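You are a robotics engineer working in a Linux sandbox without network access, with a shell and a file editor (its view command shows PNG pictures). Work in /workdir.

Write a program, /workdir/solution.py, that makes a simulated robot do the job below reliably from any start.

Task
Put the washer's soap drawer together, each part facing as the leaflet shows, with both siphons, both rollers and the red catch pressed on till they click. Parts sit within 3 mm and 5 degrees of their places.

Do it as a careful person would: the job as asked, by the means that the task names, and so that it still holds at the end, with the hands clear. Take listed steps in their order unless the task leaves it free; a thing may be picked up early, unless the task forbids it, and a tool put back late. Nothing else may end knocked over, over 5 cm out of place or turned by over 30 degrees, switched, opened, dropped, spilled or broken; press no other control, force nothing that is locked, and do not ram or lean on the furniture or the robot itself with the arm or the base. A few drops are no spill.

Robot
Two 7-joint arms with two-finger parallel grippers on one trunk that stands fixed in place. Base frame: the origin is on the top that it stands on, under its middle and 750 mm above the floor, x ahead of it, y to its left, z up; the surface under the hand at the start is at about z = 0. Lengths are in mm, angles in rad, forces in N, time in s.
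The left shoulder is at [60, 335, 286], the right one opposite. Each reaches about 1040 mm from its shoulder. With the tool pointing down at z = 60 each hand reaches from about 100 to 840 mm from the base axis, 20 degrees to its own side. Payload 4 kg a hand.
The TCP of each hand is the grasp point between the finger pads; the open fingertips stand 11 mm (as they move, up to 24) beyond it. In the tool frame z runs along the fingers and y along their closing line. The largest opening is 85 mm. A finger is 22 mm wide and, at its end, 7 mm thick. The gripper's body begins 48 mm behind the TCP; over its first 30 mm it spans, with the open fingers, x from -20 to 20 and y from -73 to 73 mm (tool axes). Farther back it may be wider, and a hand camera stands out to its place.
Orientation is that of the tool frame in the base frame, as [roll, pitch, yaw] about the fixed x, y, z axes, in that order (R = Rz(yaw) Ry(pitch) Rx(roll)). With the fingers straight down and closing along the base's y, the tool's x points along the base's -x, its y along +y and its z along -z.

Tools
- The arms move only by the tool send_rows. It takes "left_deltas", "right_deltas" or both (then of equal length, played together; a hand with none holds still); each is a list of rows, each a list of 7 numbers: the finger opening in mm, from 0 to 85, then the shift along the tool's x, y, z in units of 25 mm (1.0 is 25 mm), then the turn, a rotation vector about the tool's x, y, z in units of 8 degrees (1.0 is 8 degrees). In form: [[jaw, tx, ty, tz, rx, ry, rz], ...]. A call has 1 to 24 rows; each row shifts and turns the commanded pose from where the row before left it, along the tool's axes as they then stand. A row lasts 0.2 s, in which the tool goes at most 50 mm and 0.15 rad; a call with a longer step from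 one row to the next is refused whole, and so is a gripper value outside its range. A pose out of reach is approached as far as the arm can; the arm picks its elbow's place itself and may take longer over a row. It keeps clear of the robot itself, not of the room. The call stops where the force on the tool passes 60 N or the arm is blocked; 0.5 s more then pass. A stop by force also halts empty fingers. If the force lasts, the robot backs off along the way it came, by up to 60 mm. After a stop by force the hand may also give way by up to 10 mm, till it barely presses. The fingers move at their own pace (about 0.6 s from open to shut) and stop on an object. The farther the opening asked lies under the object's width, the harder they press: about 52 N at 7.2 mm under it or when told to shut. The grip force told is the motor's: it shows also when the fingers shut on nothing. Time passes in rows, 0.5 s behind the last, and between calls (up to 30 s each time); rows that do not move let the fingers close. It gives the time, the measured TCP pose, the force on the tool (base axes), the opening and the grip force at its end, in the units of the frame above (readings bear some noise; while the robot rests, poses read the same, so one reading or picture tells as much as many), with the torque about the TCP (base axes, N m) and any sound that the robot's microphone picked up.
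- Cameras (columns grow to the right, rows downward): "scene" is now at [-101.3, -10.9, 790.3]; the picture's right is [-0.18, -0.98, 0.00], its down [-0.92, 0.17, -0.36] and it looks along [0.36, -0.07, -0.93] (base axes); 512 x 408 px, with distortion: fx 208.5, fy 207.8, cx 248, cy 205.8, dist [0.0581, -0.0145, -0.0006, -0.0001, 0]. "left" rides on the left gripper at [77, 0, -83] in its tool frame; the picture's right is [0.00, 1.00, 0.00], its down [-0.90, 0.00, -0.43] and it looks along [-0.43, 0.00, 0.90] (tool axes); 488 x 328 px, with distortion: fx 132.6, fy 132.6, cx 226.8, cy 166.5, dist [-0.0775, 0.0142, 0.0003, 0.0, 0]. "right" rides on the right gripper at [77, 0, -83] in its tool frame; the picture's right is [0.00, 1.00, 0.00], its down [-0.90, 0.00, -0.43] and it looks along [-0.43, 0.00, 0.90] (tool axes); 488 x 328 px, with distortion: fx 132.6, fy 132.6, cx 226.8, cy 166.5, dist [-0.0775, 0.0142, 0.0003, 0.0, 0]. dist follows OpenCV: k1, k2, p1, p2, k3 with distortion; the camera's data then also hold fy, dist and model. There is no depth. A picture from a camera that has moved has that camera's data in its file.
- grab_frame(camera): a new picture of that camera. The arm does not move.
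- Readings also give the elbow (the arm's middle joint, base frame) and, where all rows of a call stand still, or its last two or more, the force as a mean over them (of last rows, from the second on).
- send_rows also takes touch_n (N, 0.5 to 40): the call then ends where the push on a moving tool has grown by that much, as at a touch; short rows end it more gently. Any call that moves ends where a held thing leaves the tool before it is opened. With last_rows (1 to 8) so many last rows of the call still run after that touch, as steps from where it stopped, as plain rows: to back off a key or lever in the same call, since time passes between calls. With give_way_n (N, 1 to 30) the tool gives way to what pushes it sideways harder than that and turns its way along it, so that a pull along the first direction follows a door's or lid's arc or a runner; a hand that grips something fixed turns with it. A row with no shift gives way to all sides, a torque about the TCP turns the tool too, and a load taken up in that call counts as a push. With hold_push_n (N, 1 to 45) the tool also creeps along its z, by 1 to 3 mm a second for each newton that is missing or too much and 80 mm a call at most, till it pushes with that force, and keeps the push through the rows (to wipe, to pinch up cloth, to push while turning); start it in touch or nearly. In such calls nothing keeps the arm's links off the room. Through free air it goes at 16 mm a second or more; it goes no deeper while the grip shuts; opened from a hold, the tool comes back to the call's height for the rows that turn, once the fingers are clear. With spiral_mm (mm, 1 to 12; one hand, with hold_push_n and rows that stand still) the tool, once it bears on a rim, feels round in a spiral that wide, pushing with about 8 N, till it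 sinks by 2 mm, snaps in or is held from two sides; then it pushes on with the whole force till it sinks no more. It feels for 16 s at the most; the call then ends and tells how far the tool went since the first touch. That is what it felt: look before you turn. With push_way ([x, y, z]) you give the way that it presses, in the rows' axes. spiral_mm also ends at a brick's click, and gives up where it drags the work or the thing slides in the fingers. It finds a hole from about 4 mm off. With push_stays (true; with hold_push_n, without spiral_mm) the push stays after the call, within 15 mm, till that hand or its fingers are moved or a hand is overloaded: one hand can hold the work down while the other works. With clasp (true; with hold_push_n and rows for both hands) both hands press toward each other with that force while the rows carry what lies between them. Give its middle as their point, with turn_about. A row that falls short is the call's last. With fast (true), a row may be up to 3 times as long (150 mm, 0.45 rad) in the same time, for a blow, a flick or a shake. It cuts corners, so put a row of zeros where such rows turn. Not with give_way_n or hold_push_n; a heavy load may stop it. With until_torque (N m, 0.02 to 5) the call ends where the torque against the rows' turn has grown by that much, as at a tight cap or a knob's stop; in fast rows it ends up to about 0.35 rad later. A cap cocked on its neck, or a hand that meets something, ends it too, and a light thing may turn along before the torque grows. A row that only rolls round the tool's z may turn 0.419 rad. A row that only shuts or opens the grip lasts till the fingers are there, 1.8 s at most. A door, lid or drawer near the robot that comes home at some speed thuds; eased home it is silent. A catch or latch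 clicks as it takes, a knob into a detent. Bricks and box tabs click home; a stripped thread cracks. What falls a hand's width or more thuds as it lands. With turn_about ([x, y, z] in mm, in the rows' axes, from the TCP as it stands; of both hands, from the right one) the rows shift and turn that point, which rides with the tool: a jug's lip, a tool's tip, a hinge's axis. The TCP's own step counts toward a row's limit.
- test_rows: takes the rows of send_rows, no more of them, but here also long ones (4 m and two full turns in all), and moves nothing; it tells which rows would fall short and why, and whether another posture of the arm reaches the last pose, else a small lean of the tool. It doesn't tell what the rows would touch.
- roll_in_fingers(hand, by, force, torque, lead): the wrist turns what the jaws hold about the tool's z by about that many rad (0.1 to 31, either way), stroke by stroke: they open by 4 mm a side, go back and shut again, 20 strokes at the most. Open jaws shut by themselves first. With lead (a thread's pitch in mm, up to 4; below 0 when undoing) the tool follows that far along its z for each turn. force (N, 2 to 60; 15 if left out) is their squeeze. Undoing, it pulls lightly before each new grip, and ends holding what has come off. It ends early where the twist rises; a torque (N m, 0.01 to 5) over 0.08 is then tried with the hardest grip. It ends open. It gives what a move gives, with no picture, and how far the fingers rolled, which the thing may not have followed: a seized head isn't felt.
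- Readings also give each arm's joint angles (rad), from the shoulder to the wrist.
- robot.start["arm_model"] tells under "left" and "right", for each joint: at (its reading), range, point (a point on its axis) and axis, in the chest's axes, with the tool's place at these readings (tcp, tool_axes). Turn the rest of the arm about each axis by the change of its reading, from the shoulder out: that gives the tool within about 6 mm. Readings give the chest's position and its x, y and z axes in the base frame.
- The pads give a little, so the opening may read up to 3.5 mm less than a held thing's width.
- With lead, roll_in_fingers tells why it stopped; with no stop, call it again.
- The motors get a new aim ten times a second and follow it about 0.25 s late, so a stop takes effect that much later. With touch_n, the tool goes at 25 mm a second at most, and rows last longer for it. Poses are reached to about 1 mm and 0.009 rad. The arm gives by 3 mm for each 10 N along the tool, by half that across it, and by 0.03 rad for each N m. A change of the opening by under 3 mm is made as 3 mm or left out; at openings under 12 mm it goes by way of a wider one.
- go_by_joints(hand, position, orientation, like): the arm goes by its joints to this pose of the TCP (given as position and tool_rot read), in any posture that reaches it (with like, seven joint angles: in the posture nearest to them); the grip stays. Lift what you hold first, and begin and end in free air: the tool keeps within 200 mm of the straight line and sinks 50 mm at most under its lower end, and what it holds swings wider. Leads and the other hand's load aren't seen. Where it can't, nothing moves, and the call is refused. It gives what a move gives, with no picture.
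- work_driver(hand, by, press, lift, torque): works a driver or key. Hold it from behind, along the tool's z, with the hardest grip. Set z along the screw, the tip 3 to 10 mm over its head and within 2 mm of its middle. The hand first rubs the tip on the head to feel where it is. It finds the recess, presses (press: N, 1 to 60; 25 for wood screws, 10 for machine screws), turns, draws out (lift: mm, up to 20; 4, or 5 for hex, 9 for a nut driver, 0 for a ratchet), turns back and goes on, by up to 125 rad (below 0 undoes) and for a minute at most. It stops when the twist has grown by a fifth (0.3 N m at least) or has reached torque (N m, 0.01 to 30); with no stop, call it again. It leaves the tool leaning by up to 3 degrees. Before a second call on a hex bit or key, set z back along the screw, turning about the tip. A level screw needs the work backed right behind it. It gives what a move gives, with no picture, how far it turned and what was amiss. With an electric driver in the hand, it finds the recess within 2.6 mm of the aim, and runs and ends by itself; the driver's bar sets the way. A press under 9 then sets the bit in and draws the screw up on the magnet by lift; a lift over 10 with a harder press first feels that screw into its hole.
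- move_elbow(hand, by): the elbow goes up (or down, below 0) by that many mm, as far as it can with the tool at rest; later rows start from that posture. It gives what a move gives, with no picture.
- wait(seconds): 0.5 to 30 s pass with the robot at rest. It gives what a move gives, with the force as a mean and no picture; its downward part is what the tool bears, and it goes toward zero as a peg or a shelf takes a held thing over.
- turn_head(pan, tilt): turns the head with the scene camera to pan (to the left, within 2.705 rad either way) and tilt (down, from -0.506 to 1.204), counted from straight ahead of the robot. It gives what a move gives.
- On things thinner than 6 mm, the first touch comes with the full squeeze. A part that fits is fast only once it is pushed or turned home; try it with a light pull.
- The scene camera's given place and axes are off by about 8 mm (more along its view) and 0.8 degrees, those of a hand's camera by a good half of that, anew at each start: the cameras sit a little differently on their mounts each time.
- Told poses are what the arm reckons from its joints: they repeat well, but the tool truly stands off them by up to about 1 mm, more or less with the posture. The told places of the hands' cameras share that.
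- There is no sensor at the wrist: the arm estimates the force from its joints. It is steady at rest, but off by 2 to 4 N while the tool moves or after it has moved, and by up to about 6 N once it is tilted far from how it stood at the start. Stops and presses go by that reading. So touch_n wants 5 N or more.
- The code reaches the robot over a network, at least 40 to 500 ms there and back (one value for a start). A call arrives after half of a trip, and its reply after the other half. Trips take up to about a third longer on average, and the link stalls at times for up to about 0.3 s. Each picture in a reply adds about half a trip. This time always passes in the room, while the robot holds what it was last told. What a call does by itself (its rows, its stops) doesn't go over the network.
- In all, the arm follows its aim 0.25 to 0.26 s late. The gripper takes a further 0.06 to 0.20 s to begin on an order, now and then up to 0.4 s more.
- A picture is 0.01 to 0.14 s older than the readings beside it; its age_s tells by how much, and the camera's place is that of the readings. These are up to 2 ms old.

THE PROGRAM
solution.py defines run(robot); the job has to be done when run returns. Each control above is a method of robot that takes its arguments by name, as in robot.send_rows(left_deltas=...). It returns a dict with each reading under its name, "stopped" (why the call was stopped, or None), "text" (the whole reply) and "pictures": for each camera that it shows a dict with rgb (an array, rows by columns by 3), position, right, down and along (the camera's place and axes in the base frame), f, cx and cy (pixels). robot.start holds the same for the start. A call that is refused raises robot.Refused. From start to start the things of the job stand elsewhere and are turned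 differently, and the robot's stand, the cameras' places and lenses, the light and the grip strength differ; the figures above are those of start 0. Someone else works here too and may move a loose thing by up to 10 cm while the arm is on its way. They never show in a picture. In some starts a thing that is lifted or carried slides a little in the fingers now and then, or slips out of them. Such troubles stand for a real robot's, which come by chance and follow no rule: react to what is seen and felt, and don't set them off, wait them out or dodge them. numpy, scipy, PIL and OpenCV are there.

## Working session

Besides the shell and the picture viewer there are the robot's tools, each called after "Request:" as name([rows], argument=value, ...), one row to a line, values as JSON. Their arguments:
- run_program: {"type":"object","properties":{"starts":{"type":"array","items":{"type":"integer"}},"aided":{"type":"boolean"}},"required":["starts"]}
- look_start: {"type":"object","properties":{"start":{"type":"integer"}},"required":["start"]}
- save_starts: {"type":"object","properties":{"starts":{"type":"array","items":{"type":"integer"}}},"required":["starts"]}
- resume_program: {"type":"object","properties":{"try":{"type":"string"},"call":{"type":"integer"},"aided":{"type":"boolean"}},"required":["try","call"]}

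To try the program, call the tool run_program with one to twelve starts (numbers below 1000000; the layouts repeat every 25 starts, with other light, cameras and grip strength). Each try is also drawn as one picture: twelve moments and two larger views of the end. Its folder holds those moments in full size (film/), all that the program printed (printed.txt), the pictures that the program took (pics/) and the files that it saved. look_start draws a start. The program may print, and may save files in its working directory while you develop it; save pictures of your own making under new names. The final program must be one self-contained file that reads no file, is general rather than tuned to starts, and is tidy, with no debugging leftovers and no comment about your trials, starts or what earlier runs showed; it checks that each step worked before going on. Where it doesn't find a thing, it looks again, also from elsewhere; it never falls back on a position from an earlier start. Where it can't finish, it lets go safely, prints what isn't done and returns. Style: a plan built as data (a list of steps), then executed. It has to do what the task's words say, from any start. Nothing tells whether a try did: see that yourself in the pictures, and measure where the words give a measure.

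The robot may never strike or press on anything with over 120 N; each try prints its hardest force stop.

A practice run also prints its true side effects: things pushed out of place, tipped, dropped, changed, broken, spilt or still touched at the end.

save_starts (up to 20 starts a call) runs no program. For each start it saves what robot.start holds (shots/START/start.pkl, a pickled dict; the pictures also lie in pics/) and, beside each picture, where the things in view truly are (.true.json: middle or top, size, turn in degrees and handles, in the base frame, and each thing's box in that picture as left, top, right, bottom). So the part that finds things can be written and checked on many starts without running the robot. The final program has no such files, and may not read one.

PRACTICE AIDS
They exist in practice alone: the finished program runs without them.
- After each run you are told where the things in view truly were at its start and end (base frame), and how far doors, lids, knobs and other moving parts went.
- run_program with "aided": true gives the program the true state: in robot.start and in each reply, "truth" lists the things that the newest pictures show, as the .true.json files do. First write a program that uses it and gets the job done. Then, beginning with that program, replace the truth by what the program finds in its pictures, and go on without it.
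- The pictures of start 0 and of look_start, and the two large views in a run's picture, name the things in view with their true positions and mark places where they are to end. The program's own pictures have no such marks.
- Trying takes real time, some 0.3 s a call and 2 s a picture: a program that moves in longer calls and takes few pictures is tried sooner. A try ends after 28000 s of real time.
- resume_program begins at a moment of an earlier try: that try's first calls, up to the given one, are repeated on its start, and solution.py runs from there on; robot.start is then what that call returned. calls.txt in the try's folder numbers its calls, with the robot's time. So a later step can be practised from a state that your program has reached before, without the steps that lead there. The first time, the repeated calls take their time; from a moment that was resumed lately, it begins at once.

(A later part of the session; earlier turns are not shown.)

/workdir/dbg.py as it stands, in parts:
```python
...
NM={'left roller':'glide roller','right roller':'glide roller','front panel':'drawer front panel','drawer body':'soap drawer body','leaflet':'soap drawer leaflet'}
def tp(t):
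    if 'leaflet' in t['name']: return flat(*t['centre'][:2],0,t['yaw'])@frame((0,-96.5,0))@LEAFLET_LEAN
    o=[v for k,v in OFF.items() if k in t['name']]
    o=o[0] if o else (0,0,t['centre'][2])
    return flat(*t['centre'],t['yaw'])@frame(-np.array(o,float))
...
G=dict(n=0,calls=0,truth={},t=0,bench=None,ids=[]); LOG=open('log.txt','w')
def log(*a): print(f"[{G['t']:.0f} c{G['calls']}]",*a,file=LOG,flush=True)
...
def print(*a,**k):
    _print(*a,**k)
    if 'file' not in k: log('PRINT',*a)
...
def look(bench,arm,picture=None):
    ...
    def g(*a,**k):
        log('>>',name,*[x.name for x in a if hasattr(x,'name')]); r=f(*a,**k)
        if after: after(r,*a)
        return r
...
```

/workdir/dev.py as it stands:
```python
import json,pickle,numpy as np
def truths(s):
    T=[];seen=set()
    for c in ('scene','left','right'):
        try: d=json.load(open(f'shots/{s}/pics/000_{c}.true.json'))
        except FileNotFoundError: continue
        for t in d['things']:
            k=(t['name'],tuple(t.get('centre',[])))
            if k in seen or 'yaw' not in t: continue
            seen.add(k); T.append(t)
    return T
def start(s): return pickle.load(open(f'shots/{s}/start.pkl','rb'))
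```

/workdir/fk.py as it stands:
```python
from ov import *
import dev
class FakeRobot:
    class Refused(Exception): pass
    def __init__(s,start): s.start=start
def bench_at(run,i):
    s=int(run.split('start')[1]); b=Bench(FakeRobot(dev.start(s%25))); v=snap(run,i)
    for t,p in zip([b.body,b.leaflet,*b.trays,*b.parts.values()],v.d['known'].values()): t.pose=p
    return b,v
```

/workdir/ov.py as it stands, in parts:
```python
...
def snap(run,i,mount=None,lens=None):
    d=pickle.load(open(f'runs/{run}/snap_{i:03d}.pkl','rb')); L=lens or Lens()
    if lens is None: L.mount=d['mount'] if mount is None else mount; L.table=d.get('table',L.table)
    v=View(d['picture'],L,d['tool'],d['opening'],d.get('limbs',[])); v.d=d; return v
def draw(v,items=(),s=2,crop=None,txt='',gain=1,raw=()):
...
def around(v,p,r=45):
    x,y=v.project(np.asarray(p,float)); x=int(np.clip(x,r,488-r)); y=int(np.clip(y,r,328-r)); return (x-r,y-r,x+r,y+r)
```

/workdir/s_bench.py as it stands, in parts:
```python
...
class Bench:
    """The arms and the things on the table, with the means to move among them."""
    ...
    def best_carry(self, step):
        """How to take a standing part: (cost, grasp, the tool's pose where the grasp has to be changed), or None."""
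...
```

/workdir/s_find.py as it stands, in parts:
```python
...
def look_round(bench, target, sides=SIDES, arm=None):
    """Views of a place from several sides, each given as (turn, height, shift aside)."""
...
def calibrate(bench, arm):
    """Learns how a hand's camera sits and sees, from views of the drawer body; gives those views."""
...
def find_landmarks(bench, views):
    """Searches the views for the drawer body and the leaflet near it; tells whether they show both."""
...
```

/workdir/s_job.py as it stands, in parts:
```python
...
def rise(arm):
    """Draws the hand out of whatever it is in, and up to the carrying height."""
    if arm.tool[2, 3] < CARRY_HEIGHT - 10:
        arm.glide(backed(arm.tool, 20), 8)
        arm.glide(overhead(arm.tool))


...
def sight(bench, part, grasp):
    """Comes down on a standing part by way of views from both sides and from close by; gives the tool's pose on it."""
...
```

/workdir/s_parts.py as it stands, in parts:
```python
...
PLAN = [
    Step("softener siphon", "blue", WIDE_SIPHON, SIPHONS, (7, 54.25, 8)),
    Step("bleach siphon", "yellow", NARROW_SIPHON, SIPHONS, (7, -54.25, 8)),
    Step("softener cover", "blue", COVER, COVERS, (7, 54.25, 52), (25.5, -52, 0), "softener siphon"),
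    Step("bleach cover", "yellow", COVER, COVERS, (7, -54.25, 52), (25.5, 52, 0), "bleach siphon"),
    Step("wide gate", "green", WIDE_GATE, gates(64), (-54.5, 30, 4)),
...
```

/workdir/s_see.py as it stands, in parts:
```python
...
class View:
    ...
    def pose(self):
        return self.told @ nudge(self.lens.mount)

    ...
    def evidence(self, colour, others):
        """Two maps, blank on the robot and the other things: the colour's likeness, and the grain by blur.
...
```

```bash
cd /workdir && cat > hook_survey.py <<'E'


def run(robot):
    bench = Bench(robot); G['bench']=bench
    try:
        views = [look(bench, arm, robot.start["pictures"].get(arm.name)) for arm in bench.arms]
        lookouts = [(230, 0.3), (260, 0.8), (200, -0.2)]
        while not find_landmarks(bench, views) and lookouts:
            reach, aside = lookouts.pop(0)
            for arm in bench.arms:
                views += look_round(bench, np.array([reach, aside * arm.shoulder[1], 0]), ((0, 310, 0),), arm)
        log('STAGE calib',G['n'])
        views += [view for arm in bench.arms for view in calibrate(bench, arm)]
        def set_truth():
            T=G['truth']
            bench.leaflet.pose=tp(T['soap drawer leaflet'])
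            for tr,t in zip(bench.trays,[t for k,t in T.items() if 'tray' in k]): tr.pose=tp(t)
            for st,p in bench.parts.items():
                ts=[t for k,t in sorted(T.items()) if NM.get(st.name,st.name) in k]
                if ts: p.pose=tp(ts[-1] if 'right' in st.name else ts[0])
        set_truth(); log('STAGE close',G['n'])
        for tray in bench.trays: look_round(bench, tray.pose[:3, 3])
        for k in (5,3,8,9):
            set_truth(); step=PLAN[k]; part=bench.parts[step]; log('STAGE sight',step.name,G['n'])
            try:
                way=bench.best_carry(step)
                if way: sight(bench,part,way[1])
            except Trouble as t: print(step.name,t)
            for arm in bench.arms: rise(arm)
        log('STAGE end',G['n'])
    except Exception: log(traceback.format_exc()); print(traceback.format_exc()[-400:])
E
cat s_kin.py s_shape.py s_see.py s_parts.py s_arm.py s_bench.py s_find.py s_job.py dbg.py hook_survey.py > solution.py
```

```text
(no output)
```

Request:
run_program(starts=[315,228,214,201,227,288,202,223,514,292,503,237], aided=true)

```text
start 315: the program ran to its end; ended at 303 s after 90 calls; force stops 0; side effects: none; picture: runs/035_start315/film.png
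truly, at the start (base frame, mm): soap drawer body middle [272.0, -102.0, 30.0], turned -88.0 degrees; softener cover middle [242.0, 261.0, 21.0], turned -14.0 degrees; bleach cover middle [263.0, 98.0, 22.0], turned 169.0 degrees; wide gate middle [373.0, 154.0, 42.0], turned -78.0 degrees; narrow gate middle [354.0, 244.0, 42.0], turned -78.0 degrees; drawer front panel middle [263.0, -561.0, 41.0], turned -16.0 degrees; softener siphon middle [188.0, 118.0, 24.0], turned -78.0 degrees; bleach siphon middle [170.0, 206.0, 24.0], turned -78.0 degrees; glide roller middle [193.0, -427.0, 11.0], turned 117.0 degrees; glide roller middle [283.0, -473.0, 11.0], turned -106.0 degrees; release catch middle [357.0, -494.0, 19.0], turned -106.0 degrees; soap drawer leaflet middle [528.0, -147.0, 133.0], turned -91.0 degrees; soap drawer insert tray middle [267.0, 180.0, 10.0], turned -78.0 degrees; soap drawer trim tray middle [273.0, -527.0, 6.0], turned -106.0 degrees; spray bottle trigger middle [400.0, -798.0, 97.0], turned to -0.0 degrees (shut 0.0, open 20.0)
truly, at the end (base frame, mm): soap drawer body middle [272.0, -102.0, 30.0], turned -88.0 degrees; softener cover middle [242.0, 261.0, 21.0], turned -14.0 degrees; bleach cover middle [263.0, 98.0, 22.0], turned 169.0 degrees; wide gate middle [373.0, 154.0, 42.0], turned -78.0 degrees; narrow gate middle [354.0, 244.0, 42.0], turned -78.0 degrees; drawer front panel middle [263.0, -561.0, 41.0], turned -16.0 degrees; softener siphon middle [188.0, 118.0, 24.0], turned -78.0 degrees; bleach siphon middle [170.0, 206.0, 24.0], turned -78.0 degrees; glide roller middle [193.0, -427.0, 11.0], turned 117.0 degrees; glide roller middle [283.0, -473.0, 11.0], turned -106.0 degrees; release catch middle [357.0, -494.0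, 19.0], turned -106.0 degrees; soap drawer trim tray middle [273.0, -527.0, 6.0], turned -106.0 degrees; soap drawer insert tray middle [267.0, 180.0, 10.0], turned -78.0 degrees; spray bottle trigger middle [400.0, -798.0, 97.0], turned to -0.0 degrees (shut 0.0, open 20.0); soap drawer leaflet middle [528.0, -147.0, 133.0], turned -91.0 degrees; spray bottle middle [400.0, -835.0, 7.0], turned -90.0 degrees
truly, parts that move: spray bottle trigger turns from 0 (shut) to 20 (open) degrees: -0 at the start, -0 to -0 on the way, -0 at the end
narrow gate it isn't where it was seen

start 228: the program ran to its end; ended at 182 s after 65 calls; force stops 0; side effects: none; picture: runs/035_start228/film.png
truly, at the start (base frame, mm): soap drawer body middle [306.0, -102.0, 30.0], turned 90.0 degrees; softener cover middle [325.0, 305.0, 22.0], turned 72.0 degrees; bleach cover middle [312.0, 173.0, 22.0], turned -139.0 degrees; wide gate middle [425.0, 188.0, 42.0], turned -88.0 degrees; narrow gate middle [422.0, 280.0, 42.0], turned -88.0 degrees; drawer front panel middle [322.0, -439.0, 41.0], turned 5.0 degrees; softener siphon middle [237.0, 184.0, 24.0], turned -88.0 degrees; bleach siphon middle [234.0, 274.0, 24.0], turned -88.0 degrees; glide roller middle [286.0, -558.0, 7.0], turned -26.0 degrees; glide roller middle [310.0, -350.0, 11.0], turned -85.0 degrees; release catch middle [386.0, -343.0, 19.0], turned -85.0 degrees; soap drawer leaflet middle [580.0, -60.0, 133.0], turned -90.0 degrees; soap drawer insert tray middle [326.0, 232.0, 10.0], turned -88.0 degrees; soap drawer trim tray middle [319.0, -404.0, 6.0], turned -85.0 degrees
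truly, at the end (base frame, mm): soap drawer body middle [306.0, -102.0, 30.0], turned 90.0 degrees; softener cover middle [325.0, 305.0, 22.0], turned 72.0 degrees; bleach cover middle [312.0, 173.0, 22.0], turned -139.0 degrees; wide gate middle [425.0, 188.0, 42.0], turned -88.0 degrees; narrow gate middle [422.0, 280.0, 42.0], turned -88.0 degrees; drawer front panel middle [322.0, -439.0, 41.0], turned 5.0 degrees; softener siphon middle [237.0, 184.0, 24.0], turned -88.0 degrees; bleach siphon middle [234.0, 274.0, 24.0], turned -88.0 degrees; glide roller middle [286.0, -558.0, 7.0], turned -26.0 degrees; glide roller middle [310.0, -350.0, 11.0], turned -85.0 degrees; release catch middle [386.0, -343.0, 19.0], turned -85.0 degrees; soap drawer trim tray middle [319.0, -404.0, 6.0], turned -85.0 degrees; spray bottle trigger middle [450.0, -749.0, 97.0], turned to -0.0 degrees (shut 0.0, open 20.0); soap drawer insert tray middle [326.0, 232.0, 10.0], turned -88.0 degrees; spray bottle middle [450.0, -785.0, 7.0], turned -90.0 degrees
truly, parts that move: spray bottle trigger turns from 0 (shut) to 20 (open) degrees: -0 at the start, -0 to -0 on the way, -0 at the end
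narrow gate it isn't where it was seen

start 214: the program ran to its end; ended at 183 s after 64 calls; force stops 0; side effects: none; picture: runs/035_start214/film.png
truly, at the start (base frame, mm): soap drawer body middle [259.0, -122.0, 30.0], turned 148.0 degrees; softener cover middle [302.0, 233.0, 21.0], turned -65.0 degrees; bleach cover middle [272.0, 114.0, 21.0], turned -141.0 degrees; wide gate middle [376.0, 162.0, 42.0], turned -94.0 degrees; narrow gate middle [382.0, 254.0, 42.0], turned -94.0 degrees; drawer front panel middle [273.0, -460.0, 41.0], turned 2.0 degrees; softener siphon middle [189.0, 175.0, 24.0], turned -94.0 degrees; bleach siphon middle [194.0, 265.0, 24.0], turned -94.0 degrees; glide roller middle [191.0, -416.0, 11.0], turned -82.0 degrees; glide roller middle [265.0, -370.0, 11.0], turned -88.0 degrees; release catch middle [342.0, -367.0, 19.0], turned -88.0 degrees; soap drawer leaflet middle [532.0, -163.0, 133.0], turned -90.0 degrees; soap drawer insert tray middle [281.0, 215.0, 10.0], turned -94.0 degrees; soap drawer trim tray middle [272.0, -424.0, 6.0], turned -88.0 degrees
truly, at the end (base frame, mm): soap drawer body middle [259.0, -122.0, 30.0], turned 148.0 degrees; softener cover middle [302.0, 233.0, 21.0], turned -65.0 degrees; bleach cover middle [272.0, 114.0, 21.0], turned -141.0 degrees; wide gate middle [376.0, 162.0, 42.0], turned -94.0 degrees; narrow gate middle [382.0, 254.0, 42.0], turned -94.0 degrees; drawer front panel middle [273.0, -460.0, 41.0], turned 2.0 degrees; softener siphon middle [189.0, 175.0, 24.0], turned -94.0 degrees; bleach siphon middle [194.0, 265.0, 24.0], turned -94.0 degrees; glide roller middle [191.0, -416.0, 11.0], turned -82.0 degrees; glide roller middle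 [265.0, -370.0, 11.0], turned -88.0 degrees; release catch middle [342.0, -367.0, 19.0], turned -88.0 degrees; soap drawer trim tray middle [272.0, -424.0, 6.0], turned -88.0 degrees; spray bottle trigger middle [400.0, -749.0, 97.0], turned to -0.0 degrees (shut 0.0, open 20.0); soap drawer insert tray middle [281.0, 215.0, 10.0], turned -94.0 degrees; spray bottle middle [400.0, -785.0, 7.0], turned -90.0 degrees; soap drawer leaflet middle [532.0, -163.0, 133.0], turned -90.0 degrees
truly, parts that move: spray bottle trigger turns from 0 (shut) to 20 (open) degrees: -0 at the start, -0 to -0 on the way, -0 at the end
bleach cover it lies otherwise than it seemed

start 201: the program ran to its end; ended at 199 s after 68 calls; force stops 0; side effects: none; picture: runs/035_start201/film.png
truly, at the start (base frame, mm): soap drawer body middle [308.0, -125.0, 30.0], turned 164.0 degrees; softener cover middle [307.0, 275.0, 22.0], turned 171.0 degrees; bleach cover middle [234.0, 170.0, 21.0], turned 80.0 degrees; wide gate middle [417.0, 190.0, 42.0], turned -100.0 degrees; narrow gate middle [433.0, 280.0, 42.0], turned -100.0 degrees; drawer front panel middle [335.0, -446.0, 41.0], turned 5.0 degrees; softener siphon middle [232.0, 225.0, 24.0], turned -100.0 degrees; bleach siphon middle [248.0, 314.0, 24.0], turned -100.0 degrees; glide roller middle [265.0, -403.0, 11.0], turned 27.0 degrees; glide roller middle [322.0, -356.0, 11.0], turned -85.0 degrees; release catch middle [399.0, -349.0, 19.0], turned -85.0 degrees; soap drawer leaflet middle [589.0, -58.0, 133.0], turned -90.0 degrees; soap drawer insert tray middle [328.0, 253.0, 10.0], turned -100.0 degrees; soap drawer trim tray middle [332.0, -410.0, 6.0], turned -85.0 degrees
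truly, at the end (base frame, mm): soap drawer body middle [308.0, -125.0, 30.0], turned 164.0 degrees; softener cover middle [307.0, 275.0, 22.0], turned 171.0 degrees; bleach cover middle [234.0, 170.0, 21.0], turned 80.0 degrees; wide gate middle [417.0, 190.0, 42.0], turned -100.0 degrees; narrow gate middle [433.0, 280.0, 42.0], turned -100.0 degrees; drawer front panel middle [335.0, -446.0, 41.0], turned 5.0 degrees; softener siphon middle [232.0, 225.0, 24.0], turned -100.0 degrees; bleach siphon middle [248.0, 314.0, 24.0], turned -100.0 degrees; glide roller middle [265.0, -403.0, 11.0], turned 27.0 degrees; glide roller middle [322.0, -356.0, 11.0], turned -85.0 degrees; release catch middle [399.0, -349.0, 19.0], turned -85.0 degrees; soap drawer trim tray middle [332.0, -410.0, 6.0], turned -85.0 degrees; spray bottle trigger middle [450.0, -748.0, 97.0], turned to -0.0 degrees (shut 0.0, open 20.0); soap drawer insert tray middle [328.0, 253.0, 10.0], turned -100.0 degrees; spray bottle middle [450.0, -785.0, 7.0], turned -90.0 degrees; jar rack middle [170.0, -490.0, -182.0], turned -90.0 degrees
truly, parts that move: spray bottle trigger turns from 0 (shut) to 20 (open) degrees: -0 at the start, -0 to -0 on the way, -0 at the end

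start 227: the program ran to its end; ended at 172 s after 63 calls; force stops 0; side effects: none; picture: runs/035_start227/film.png
truly, at the start (base frame, mm): soap drawer body middle [294.0, -194.0, 30.0], turned -169.0 degrees; softener cover middle [306.0, 140.0, 22.0], turned 89.0 degrees; bleach cover middle [431.0, 165.0, 18.0], turned -171.0 degrees; wide gate middle [403.0, 57.0, 42.0], turned -82.0 degrees; narrow gate middle [390.0, 148.0, 42.0], turned -82.0 degrees; drawer front panel middle [328.0, -555.0, 41.0], turned -5.0 degrees; softener siphon middle [217.0, 32.0, 24.0], turned -82.0 degrees; bleach siphon middle [204.0, 121.0, 24.0], turned -82.0 degrees; glide roller middle [256.0, -458.0, 11.0], turned -95.0 degrees; glide roller middle [331.0, -464.0, 11.0], turned -95.0 degrees; release catch middle [407.0, -470.0, 19.0], turned -95.0 degrees; soap drawer leaflet middle [585.0, -200.0, 133.0], turned -90.0 degrees; soap drawer trim tray middle [331.0, -519.0, 6.0], turned -95.0 degrees; soap drawer insert tray middle [300.0, 90.0, 10.0], turned -82.0 degrees
truly, at the end (base frame, mm): soap drawer body middle [294.0, -194.0, 30.0], turned -169.0 degrees; softener cover middle [306.0, 140.0, 22.0], turned 89.0 degrees; bleach cover middle [431.0, 165.0, 18.0], turned -171.0 degrees; wide gate middle [403.0, 57.0, 42.0], turned -82.0 degrees; narrow gate middle [390.0, 148.0, 42.0], turned -82.0 degrees; drawer front panel middle [328.0, -555.0, 41.0], turned -5.0 degrees; softener siphon middle [217.0, 32.0, 24.0], turned -82.0 degrees; bleach siphon middle [204.0, 121.0, 24.0], turned -82.0 degrees; glide roller middle [256.0, -458.0, 11.0], turned -95.0 degrees; glide roller middle [331.0, -464.0, 11.0], turned -95.0 degrees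; release catch middle [407.0, -470.0, 19.0], turned -95.0 degrees; soap drawer trim tray middle [331.0, -519.0, 6.0], turned -95.0 degrees; soap drawer insert tray middle [300.0, 90.0, 10.0], turned -82.0 degrees; spray bottle trigger middle [450.0, -849.0, 97.0], turned to -0.0 degrees (shut 0.0, open 20.0); spray bottle middle [450.0, -885.0, 7.0], turned -90.0 degrees; soap drawer leaflet middle [585.0, -200.0, 133.0], turned -90.0 degrees
truly, parts that move: spray bottle trigger turns from 0 (shut) to 20 (open) degrees: -0 at the start, -0 to -0 on the way, -0 at the end
bleach cover it lies otherwise than it seemed

start 288: the program ran to its end; ended at 221 s after 69 calls; force stops 0; side effects: none; picture: runs/035_start288/film.png
truly, at the start (base frame, mm): soap drawer body middle [326.0, -138.0, 30.0], turned -11.0 degrees; softener cover middle [109.0, 150.0, 21.0], turned 27.0 degrees; bleach cover middle [207.0, 62.0, 22.0], turned -44.0 degrees; wide gate middle [277.0, 130.0, 42.0], turned -44.0 degrees; narrow gate middle [212.0, 195.0, 42.0], turned -44.0 degrees; drawer front panel middle [662.0, -386.0, 41.0], turned 48.0 degrees; softener siphon middle [144.0, -3.0, 24.0], turned -44.0 degrees; glide roller middle [554.0, -421.0, 11.0], turned -86.0 degrees; glide roller middle [591.0, -329.0, 11.0], turned -42.0 degrees; release catch middle [643.0, -272.0, 19.0], turned -42.0 degrees; soap drawer leaflet middle [555.0, 60.0, 133.0], turned -45.0 degrees; soap drawer trim tray middle [635.0, -362.0, 6.0], turned -42.0 degrees
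truly, at the end (base frame, mm): soap drawer body middle [326.0, -138.0, 30.0], turned -11.0 degrees; softener cover middle [109.0, 150.0, 21.0], turned 27.0 degrees; bleach cover middle [207.0, 62.0, 22.0], turned -44.0 degrees; wide gate middle [277.0, 130.0, 42.0], turned -44.0 degrees; narrow gate middle [212.0, 195.0, 42.0], turned -44.0 degrees; drawer front panel middle [662.0, -386.0, 41.0], turned 48.0 degrees; softener siphon middle [144.0, -3.0, 24.0], turned -44.0 degrees; bleach siphon middle [80.0, 60.0, 24.0], turned -44.0 degrees; glide roller middle [554.0, -421.0, 11.0], turned -86.0 degrees; glide roller middle [591.0, -329.0, 11.0], turned -42.0 degrees; release catch middle [643.0, -272.0, 19.0], turned -42.0 degrees; soap drawer trim tray middle [635.0, -362.0, 6.0], turned -42.0 degrees; spray bottle trigger middle [918.0, -494.0, 97.0], turned to -0.0 degrees (shut 0.0, open 20.0); blind slat middle [-50.0, 869.0, 315.0], turned to -5.0 degrees (shut -5.0, open 75.0); blind slat middle [-50.0, 869.0, 273.0], turned to -5.0 degrees (shut -5.0, open 75.0); spray bottle middle [944.0, -520.0, 7.0], turned -45.0 degrees
truly, parts that move: spray bottle trigger turns from 0 (shut) to 20 (open) degrees: -0 at the start, -0 to -0 on the way, -0 at the end; blind slat turns from -5 (shut) to 75 (open) degrees: -5 at the start, -5 to -5 on the way, -5 at the end; blind slat turns from -5 (shut) to 75 (open) degrees: -5 at the start, -5 to -5 on the way, -5 at the end

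start 202: the program ran to its end; ended at 166 s after 63 calls; force stops 0; side effects: none; picture: runs/035_start202/film.png
truly, at the start (base frame, mm): soap drawer body middle [294.0, -194.0, 30.0], turned -169.0 degrees; softener cover middle [306.0, 140.0, 22.0], turned 89.0 degrees; bleach cover middle [431.0, 165.0, 18.0], turned -171.0 degrees; wide gate middle [403.0, 57.0, 42.0], turned -82.0 degrees; narrow gate middle [390.0, 148.0, 42.0], turned -82.0 degrees; drawer front panel middle [328.0, -555.0, 41.0], turned -5.0 degrees; softener siphon middle [217.0, 32.0, 24.0], turned -82.0 degrees; bleach siphon middle [204.0, 121.0, 24.0], turned -82.0 degrees; glide roller middle [256.0, -458.0, 11.0], turned -95.0 degrees; glide roller middle [331.0, -464.0, 11.0], turned -95.0 degrees; release catch middle [407.0, -470.0, 19.0], turned -95.0 degrees; soap drawer trim tray middle [331.0, -519.0, 6.0], turned -95.0 degrees; soap drawer leaflet middle [585.0, -200.0, 133.0], turned -90.0 degrees; soap drawer insert tray middle [300.0, 90.0, 10.0], turned -82.0 degrees; spray bottle trigger middle [450.0, -849.0, 97.0], turned to -0.0 degrees (shut 0.0, open 20.0)
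truly, at the end (base frame, mm): soap drawer body middle [294.0, -194.0, 30.0], turned -169.0 degrees; softener cover middle [306.0, 140.0, 22.0], turned 89.0 degrees; bleach cover middle [431.0, 165.0, 18.0], turned -171.0 degrees; wide gate middle [403.0, 57.0, 42.0], turned -82.0 degrees; narrow gate middle [390.0, 148.0, 42.0], turned -82.0 degrees; drawer front panel middle [328.0, -555.0, 41.0], turned -5.0 degrees; softener siphon middle [217.0, 32.0, 24.0], turned -82.0 degrees; bleach siphon middle [204.0, 121.0, 24.0], turned -82.0 degrees; glide roller middle [256.0, -458.0, 11.0], turned -95.0 degrees; glide roller middle [331.0, -464.0, 11.0], turned -95.0 degrees; release catch middle [407.0, -470.0, 19.0], turned -95.0 degrees; soap drawer trim tray middle [331.0, -519.0, 6.0], turned -95.0 degrees; soap drawer insert tray middle [300.0, 90.0, 10.0], turned -82.0 degrees; spray bottle trigger middle [450.0, -849.0, 97.0], turned to -0.0 degrees (shut 0.0, open 20.0); spray bottle middle [450.0, -885.0, 7.0], turned -90.0 degrees; soap drawer leaflet middle [585.0, -200.0, 133.0], turned -90.0 degrees
truly, parts that move: spray bottle trigger turns from 0 (shut) to 20 (open) degrees: -0 at the start, -0 to -0 on the way, -0 at the end
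bleach cover it lies otherwise than it seemed

start 223: the program ran to its end; ended at 192 s after 68 calls; force stops 0; side effects: none; picture: runs/035_start223/film.png
truly, at the start (base frame, mm): soap drawer body middle [354.0, 222.0, 30.0], turned -92.0 degrees; softener cover middle [370.0, 552.0, 21.0], turned 33.0 degrees; bleach cover middle [343.0, 426.0, 22.0], turned -94.0 degrees; wide gate middle [440.0, 416.0, 42.0], turned -94.0 degrees; narrow gate middle [447.0, 508.0, 42.0], turned -94.0 degrees; drawer front panel middle [367.0, -174.0, 41.0], turned -1.0 degrees; softener siphon middle [253.0, 433.0, 24.0], turned -94.0 degrees; bleach siphon middle [260.0, 523.0, 24.0], turned -94.0 degrees; glide roller middle [309.0, -109.0, 11.0], turned -14.0 degrees; glide roller middle [364.0, -83.0, 11.0], turned -91.0 degrees; release catch middle [441.0, -85.0, 19.0], turned -91.0 degrees; soap drawer insert tray middle [346.0, 471.0, 10.0], turned -94.0 degrees; soap drawer trim tray middle [368.0, -138.0, 6.0], turned -91.0 degrees; soap drawer leaflet middle [625.0, 175.0, 133.0], turned -92.0 degrees
truly, at the end (base frame, mm): soap drawer body middle [354.0, 222.0, 30.0], turned -92.0 degrees; softener cover middle [370.0, 552.0, 21.0], turned 33.0 degrees; bleach cover middle [343.0, 426.0, 22.0], turned -94.0 degrees; wide gate middle [440.0, 416.0, 42.0], turned -94.0 degrees; narrow gate middle [447.0, 508.0, 42.0], turned -94.0 degrees; drawer front panel middle [367.0, -174.0, 41.0], turned -1.0 degrees; softener siphon middle [253.0, 433.0, 24.0], turned -94.0 degrees; bleach siphon middle [260.0, 523.0, 24.0], turned -94.0 degrees; glide roller middle [309.0, -109.0, 11.0], turned -14.0 degrees; glide roller middle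 [364.0, -83.0, 11.0], turned -91.0 degrees; release catch middle [441.0, -85.0, 19.0], turned -91.0 degrees; soap drawer trim tray middle [368.0, -138.0, 6.0], turned -91.0 degrees; spray bottle trigger middle [500.0, -499.0, 97.0], turned to -0.0 degrees (shut 0.0, open 20.0); soap drawer insert tray middle [346.0, 471.0, 10.0], turned -94.0 degrees; spray bottle middle [500.0, -535.0, 7.0], turned -90.0 degrees; soap drawer leaflet middle [625.0, 175.0, 133.0], turned -92.0 degrees
truly, parts that move: spray bottle trigger turns from 0 (shut) to 20 (open) degrees: -0 at the start, -0 to -0 on the way, -0 at the end

start 514: the program ran to its end; ended at 179 s after 67 calls; force stops 0; side effects: none; picture: runs/035_start514/film.png
truly, at the start (base frame, mm): soap drawer body middle [259.0, -122.0, 30.0], turned 148.0 degrees; softener cover middle [302.0, 233.0, 21.0], turned -65.0 degrees; bleach cover middle [272.0, 114.0, 21.0], turned -141.0 degrees; wide gate middle [376.0, 162.0, 42.0], turned -94.0 degrees; narrow gate middle [382.0, 254.0, 42.0], turned -94.0 degrees; drawer front panel middle [273.0, -460.0, 41.0], turned 2.0 degrees; softener siphon middle [189.0, 175.0, 24.0], turned -94.0 degrees; bleach siphon middle [194.0, 265.0, 24.0], turned -94.0 degrees; glide roller middle [191.0, -416.0, 11.0], turned -82.0 degrees; glide roller middle [265.0, -370.0, 11.0], turned -88.0 degrees; release catch middle [342.0, -367.0, 19.0], turned -88.0 degrees; soap drawer leaflet middle [532.0, -163.0, 133.0], turned -90.0 degrees; soap drawer trim tray middle [272.0, -424.0, 6.0], turned -88.0 degrees; soap drawer insert tray middle [281.0, 215.0, 10.0], turned -94.0 degrees
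truly, at the end (base frame, mm): soap drawer body middle [259.0, -122.0, 30.0], turned 148.0 degrees; softener cover middle [302.0, 233.0, 21.0], turned -65.0 degrees; bleach cover middle [272.0, 114.0, 21.0], turned -141.0 degrees; wide gate middle [376.0, 162.0, 42.0], turned -94.0 degrees; narrow gate middle [382.0, 254.0, 42.0], turned -94.0 degrees; drawer front panel middle [273.0, -460.0, 41.0], turned 2.0 degrees; softener siphon middle [189.0, 175.0, 24.0], turned -94.0 degrees; bleach siphon middle [194.0, 265.0, 24.0], turned -94.0 degrees; glide roller middle [191.0, -416.0, 11.0], turned -82.0 degrees; glide roller middle [265.0, -370.0, 11.0], turned -88.0 degrees; release catch middle [342.0, -367.0, 19.0], turned -88.0 degrees; soap drawer trim tray middle [272.0, -424.0, 6.0], turned -88.0 degrees; spray bottle trigger middle [400.0, -749.0, 97.0], turned to -0.0 degrees (shut 0.0, open 20.0); soap drawer insert tray middle [281.0, 215.0, 10.0], turned -94.0 degrees; spray bottle middle [400.0, -785.0, 7.0], turned -90.0 degrees; soap drawer leaflet middle [532.0, -163.0, 133.0], turned -90.0 degrees
truly, parts that move: spray bottle trigger turns from 0 (shut) to 20 (open) degrees: -0 at the start, -0 to -0 on the way, -0 at the end

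start 292: the program ran to its end; ended at 187 s after 64 calls; force stops 0; side effects: none; picture: runs/035_start292/film.png
truly, at the start (base frame, mm): soap drawer body middle [310.0, -152.0, 30.0], turned 177.0 degrees; softener cover middle [297.0, 249.0, 19.0], turned 101.0 degrees; bleach cover middle [301.0, 175.0, 20.0], turned -68.0 degrees; wide gate middle [420.0, 138.0, 42.0], turned -78.0 degrees; narrow gate middle [401.0, 228.0, 42.0], turned -78.0 degrees; drawer front panel middle [308.0, -464.0, 41.0], turned -8.0 degrees; softener siphon middle [235.0, 101.0, 24.0], turned -78.0 degrees; bleach siphon middle [217.0, 189.0, 24.0], turned -78.0 degrees; glide roller middle [254.0, -366.0, 11.0], turned -60.0 degrees; glide roller middle [315.0, -373.0, 11.0], turned -98.0 degrees; release catch middle [392.0, -384.0, 19.0], turned -98.0 degrees; soap drawer leaflet middle [580.0, -68.0, 133.0], turned -90.0 degrees; soap drawer trim tray middle [313.0, -428.0, 6.0], turned -98.0 degrees; soap drawer insert tray middle [314.0, 164.0, 10.0], turned -78.0 degrees
truly, at the end (base frame, mm): soap drawer body middle [310.0, -152.0, 30.0], turned 177.0 degrees; softener cover middle [297.0, 249.0, 19.0], turned 101.0 degrees; bleach cover middle [301.0, 175.0, 20.0], turned -68.0 degrees; wide gate middle [420.0, 138.0, 42.0], turned -78.0 degrees; narrow gate middle [401.0, 228.0, 42.0], turned -78.0 degrees; drawer front panel middle [308.0, -464.0, 41.0], turned -8.0 degrees; softener siphon middle [235.0, 101.0, 24.0], turned -78.0 degrees; bleach siphon middle [217.0, 189.0, 24.0], turned -78.0 degrees; glide roller middle [254.0, -366.0, 11.0], turned -60.0 degrees; glide roller middle [315.0, -373.0, 11.0], turned -98.0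 degrees; release catch middle [392.0, -384.0, 19.0], turned -98.0 degrees; soap drawer trim tray middle [313.0, -428.0, 6.0], turned -98.0 degrees; spray bottle trigger middle [450.0, -749.0, 97.0], turned to -0.0 degrees (shut 0.0, open 20.0); spray bottle middle [450.0, -785.0, 7.0], turned -90.0 degrees; soap drawer insert tray middle [314.0, 164.0, 10.0], turned -78.0 degrees
truly, parts that move: spray bottle trigger turns from 0 (shut) to 20 (open) degrees: -0 at the start, -0 to -0 on the way, -0 at the end
bleach cover it lies otherwise than it seemed

start 503: the program ran to its end; ended at 192 s after 67 calls; force stops 0; side effects: none; picture: runs/035_start503/film.png
truly, at the start (base frame, mm): soap drawer body middle [306.0, -102.0, 30.0], turned 90.0 degrees; softener cover middle [325.0, 305.0, 22.0], turned 72.0 degrees; bleach cover middle [312.0, 173.0, 22.0], turned -139.0 degrees; wide gate middle [425.0, 188.0, 42.0], turned -88.0 degrees; narrow gate middle [422.0, 280.0, 42.0], turned -88.0 degrees; drawer front panel middle [322.0, -439.0, 41.0], turned 5.0 degrees; softener siphon middle [237.0, 184.0, 24.0], turned -88.0 degrees; bleach siphon middle [234.0, 274.0, 24.0], turned -88.0 degrees; glide roller middle [286.0, -558.0, 7.0], turned -26.0 degrees; glide roller middle [310.0, -350.0, 11.0], turned -85.0 degrees; release catch middle [386.0, -343.0, 19.0], turned -85.0 degrees; soap drawer leaflet middle [580.0, -60.0, 133.0], turned -90.0 degrees; soap drawer trim tray middle [319.0, -404.0, 6.0], turned -85.0 degrees; soap drawer insert tray middle [326.0, 232.0, 10.0], turned -88.0 degrees
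truly, at the end (base frame, mm): soap drawer body middle [306.0, -102.0, 30.0], turned 90.0 degrees; softener cover middle [325.0, 305.0, 22.0], turned 72.0 degrees; bleach cover middle [312.0, 173.0, 22.0], turned -139.0 degrees; wide gate middle [425.0, 188.0, 42.0], turned -88.0 degrees; narrow gate middle [422.0, 280.0, 42.0], turned -88.0 degrees; drawer front panel middle [322.0, -439.0, 41.0], turned 5.0 degrees; softener siphon middle [237.0, 184.0, 24.0], turned -88.0 degrees; bleach siphon middle [234.0, 274.0, 24.0], turned -88.0 degrees; glide roller middle [286.0, -558.0, 7.0], turned -26.0 degrees; glide roller middle [310.0, -350.0, 11.0], turned -85.0 degrees; release catch middle [386.0, -343.0, 19.0], turned -85.0 degrees; soap drawer trim tray middle [319.0, -404.0, 6.0], turned -85.0 degrees; spray bottle trigger middle [450.0, -749.0, 97.0], turned to -0.0 degrees (shut 0.0, open 20.0); soap drawer insert tray middle [326.0, 232.0, 10.0], turned -88.0 degrees; spray bottle middle [450.0, -785.0, 7.0], turned -90.0 degrees
truly, parts that move: spray bottle trigger turns from 0 (shut) to 20 (open) degrees: -0 at the start, -0 to -0 on the way, -0 at the end
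narrow gate it isn't where it was seen

start 237: the program ran to its end; ended at 190 s after 68 calls; force stops 0; side effects: none; picture: runs/035_start237/film.png
truly, at the start (base frame, mm): soap drawer body middle [264.0, -81.0, 30.0], turned -106.0 degrees; softener cover middle [281.0, 346.0, 22.0], turned -103.0 degrees; bleach cover middle [260.0, 222.0, 22.0], turned -135.0 degrees; wide gate middle [355.0, 233.0, 42.0], turned -103.0 degrees; narrow gate middle [376.0, 323.0, 42.0], turned -103.0 degrees; drawer front panel middle [267.0, -419.0, 41.0], turned 2.0 degrees; softener siphon middle [172.0, 279.0, 24.0], turned -103.0 degrees; bleach siphon middle [193.0, 366.0, 24.0], turned -103.0 degrees; glide roller middle [184.0, -331.0, 11.0], turned -88.0 degrees; glide roller middle [259.0, -328.0, 11.0], turned -88.0 degrees; release catch middle [336.0, -326.0, 19.0], turned -88.0 degrees; soap drawer leaflet middle [536.0, -61.0, 133.0], turned -90.0 degrees; soap drawer insert tray middle [270.0, 302.0, 10.0], turned -103.0 degrees; soap drawer trim tray middle [266.0, -383.0, 6.0], turned -88.0 degrees
truly, at the end (base frame, mm): soap drawer body middle [264.0, -81.0, 30.0], turned -106.0 degrees; softener cover middle [281.0, 346.0, 22.0], turned -103.0 degrees; bleach cover middle [260.0, 222.0, 22.0], turned -135.0 degrees; wide gate middle [355.0, 233.0, 42.0], turned -103.0 degrees; narrow gate middle [376.0, 323.0, 42.0], turned -103.0 degrees; drawer front panel middle [267.0, -419.0, 41.0], turned 2.0 degrees; softener siphon middle [172.0, 279.0, 24.0], turned -103.0 degrees; bleach siphon middle [193.0, 366.0, 24.0], turned -103.0 degrees; glide roller middle [184.0, -331.0, 11.0], turned -88.0 degrees; glide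 roller middle [259.0, -328.0, 11.0], turned -88.0 degrees; release catch middle [336.0, -326.0, 19.0], turned -88.0 degrees; soap drawer trim tray middle [266.0, -383.0, 6.0], turned -88.0 degrees; spray bottle trigger middle [400.0, -699.0, 97.0], turned to -0.0 degrees (shut 0.0, open 20.0); soap drawer insert tray middle [270.0, 302.0, 10.0], turned -103.0 degrees; spray bottle middle [400.0, -735.0, 7.0], turned -90.0 degrees; soap drawer leaflet middle [536.0, -61.0, 133.0], turned -90.0 degrees
truly, parts that move: spray bottle trigger turns from 0 (shut) to 20 (open) degrees: -0 at the start, -0 to -0 on the way, -0 at the end
```

```bash
cd /workdir && for r in runs/035_*; do echo "$r $(grep -a 'calib ' $r/log.txt | grep -v STAGE | sed 's/.*calib //; s/\[[^]]*\] \[/[/; s/ err.*//' | tr '\n' ' ')"; grep -a -E 'confirm (narrow|front|release)' $r/log.txt | sed 's/^[^]]*] confirm//; s/ \[[^]]*\] err/ err/; s/ tilt.*//' | grep -a -E 'narrow|NO' | cut -c1-130; done
```

```text
runs/035_start201 left 4 [ 0.05 -0.45  4.59] right 4 [ 0.07 -0.43  4.62] 
 narrow gate ok v[16, 17] sup 0.71 col 0.46 lin 0.44 shown 1.00 err [-0.7 -0.1 -0.5  0.   0.   0.1]
 narrow gate ok v[16, 17, 18] sup 0.77 col 0.41 lin 0.48 shown 0.98 err [-0.7 -0.1 -0.5 -0.  -0.  -0. ]
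runs/035_start202 left 4 [ 0.08 -0.47  4.39] right 4 [ 0.1  -0.45  4.45] 
 narrow gate ok v[16, 17] sup 0.73 col 0.39 lin 0.29 shown 0.78 err [ 0.3  0.9 -0.5 -0.   0.  -0.3]
 narrow gate ok v[16, 17, 18] sup 0.78 col 0.38 lin 0.44 shown 0.79 err [ 0.3  0.8 -0.5 -0.   0.   0.4]
runs/035_start214 left 4 [ 0.1  -0.44  4.5 ] right 4 [ 0.09 -0.48  4.46] 
 narrow gate ok v[16, 17] sup 0.64 col 0.80 lin 0.35 shown 0.92 err [ 0.5 -0.4 -0.5  0.   0.  -0. ]
 narrow gate ok v[16, 17, 18] sup 0.72 col 0.77 lin 0.43 shown 0.92 err [ 0.7 -0.8 -0.5  0.   0.   0.1]
runs/035_start223 left 4 [ 0.06 -0.48  4.65] right 4 [ 0.05 -0.44  4.5 ] 
 narrow gate ok v[16, 17] sup 0.68 col 0.95 lin 0.40 shown 1.00 err [ 0.2  1.1 -0.5 -0.   0.  -0.5]
 narrow gate ok v[16, 17, 18] sup 0.78 col 0.94 lin 0.50 shown 0.97 err [ 0.2  1.2 -0.5  0.  -0.  -1.2]
runs/035_start227 left 4 [ 0.12 -0.51  4.47] right 4 [ 0.12 -0.51  4.49] 
 narrow gate ok v[16, 17] sup 0.75 col 0.45 lin 0.31 shown 0.76 err [ 0.4  0.4 -0.5 -0.  -0.  -0.3]
 narrow gate ok v[16, 17, 18] sup 0.78 col 0.46 lin 0.47 shown 0.78 err [ 0.8  0.4 -0.5  0.  -0.   0.8]
runs/035_start228 left 4 [ 0.08 -0.48  4.25] right 4 [ 0.06 -0.48  4.4 ] 
 narrow gate NO v[16, 17] sup 0.70 col 0.27 lin 0.44 shown 1.00 err [-0.1  0.7 -0.5 -0.  -0.   0.9]
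runs/035_start237 left 4 [ 0.15 -0.52  4.34] right 4 [ 0.15 -0.56  4.02] 
 narrow gate ok v[16, 17] sup 0.83 col 1.02 lin 0.30 shown 1.00 err [-0.6 -0.3 -0.5 -0.  -0.  -0.8]
 narrow gate ok v[16, 17, 18] sup 0.87 col 1.00 lin 0.39 shown 0.98 err [-0.6 -0.2 -0.5  0.   0.  -0.5]
runs/035_start288 left 4 [ 0.09 -0.47  4.57] right 4 [ 0.09 -0.47  4.56] 
 narrow gate ok v[14, 15] sup 0.76 col 0.83 lin 0.27 shown 1.00 err [-0.5 -0.9 -0.5  0.   0.  -0.6]
 narrow gate ok v[14, 15, 16] sup 0.78 col 0.83 lin 0.35 shown 1.00 err [-0.5 -1.5 -0.5  0.   0.   0.5]
runs/035_start292 left 4 [ 0.17 -0.56  4.4 ] right 4 [ 0.11 -0.51  4.33] 
 narrow gate ok v[16, 17] sup 0.73 col 0.92 lin 0.30 shown 1.00 err [-0.2 -0.7 -0.5  0.  -0.  -0.7]
 narrow gate ok v[16, 17, 18] sup 0.78 col 0.89 lin 0.40 shown 1.00 err [-0.2 -0.9 -0.5  0.   0.  -0.1]
runs/035_start315 left 4 [ 0.09 -0.54  4.25] right 4 [ 0.08 -0.45  4.41] 
 narrow gate NO v[30, 31] sup 0.66 col 0.26 lin 0.30 shown 1.00 err [-0.1  0.1 -0.5 -0.   0.  -1.9]
runs/035_start503 left 4 [ 0.08 -0.5   4.4 ] right 4 [ 0.08 -0.46  4.27] 
 narrow gate ok v[16, 17] sup 0.68 col 0.31 lin 0.39 shown 1.00 err [ 0.4  0.5 -0.5  0.  -0.   0.2]
 narrow gate NO v[16, 17, 18] sup 0.73 col 0.28 lin 0.45 shown 1.00 err [ 0.2  0.3 -0.5  0.  -0.  -0.7]
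runs/035_start514 left 4 [ 0.06 -0.37  4.68] right 4 [ 0.08 -0.43  4.61] 
 narrow gate ok v[16, 17] sup 0.71 col 0.95 lin 0.43 shown 0.95 err [ 1.6  0.7 -0.5  0.  -0.   1.1]
 narrow gate ok v[16, 17, 18] sup 0.73 col 0.90 lin 0.48 shown 0.94 err [ 1.7  0.5 -0.5  0.  -0.   0.3]
```

```bash
cd /workdir && cat > h4.py <<'E'
from fk import *
import sys
rows=[]
for s,idx in ((228,(10,11,12,16,17)),(202,(10,11,12,16,17)),(201,(10,11,12,16,17)),(503,(10,11,12,16,17))):
    run=f'035_start{s}'; V=[snap(run,i) for i in idx]
    T={t['name']:t for v in V for t in v.d['truth']}; g=tp(T['narrow gate']); a=[];b=[]
    for v in V:
        c=around(v,g[:3,3]+(0,0,35),60)
        m=v.evidence('slate',[])[0][c[1]:c[3],c[0]:c[2]]
        b.append(cv2.resize(cv2.cvtColor(((m+1)*127).astype(np.uint8),cv2.COLOR_GRAY2BGR),None,fx=2,fy=2))
        a.append(draw(v,s=2,crop=c,gain=1.2,txt=str(s)))
    rows+=[np.hstack(a),np.hstack(b)]
cv2.imwrite('o.png',np.vstack(rows))
E
OMP_NUM_THREADS=1 python h4.py
```

```text
(no output)
```

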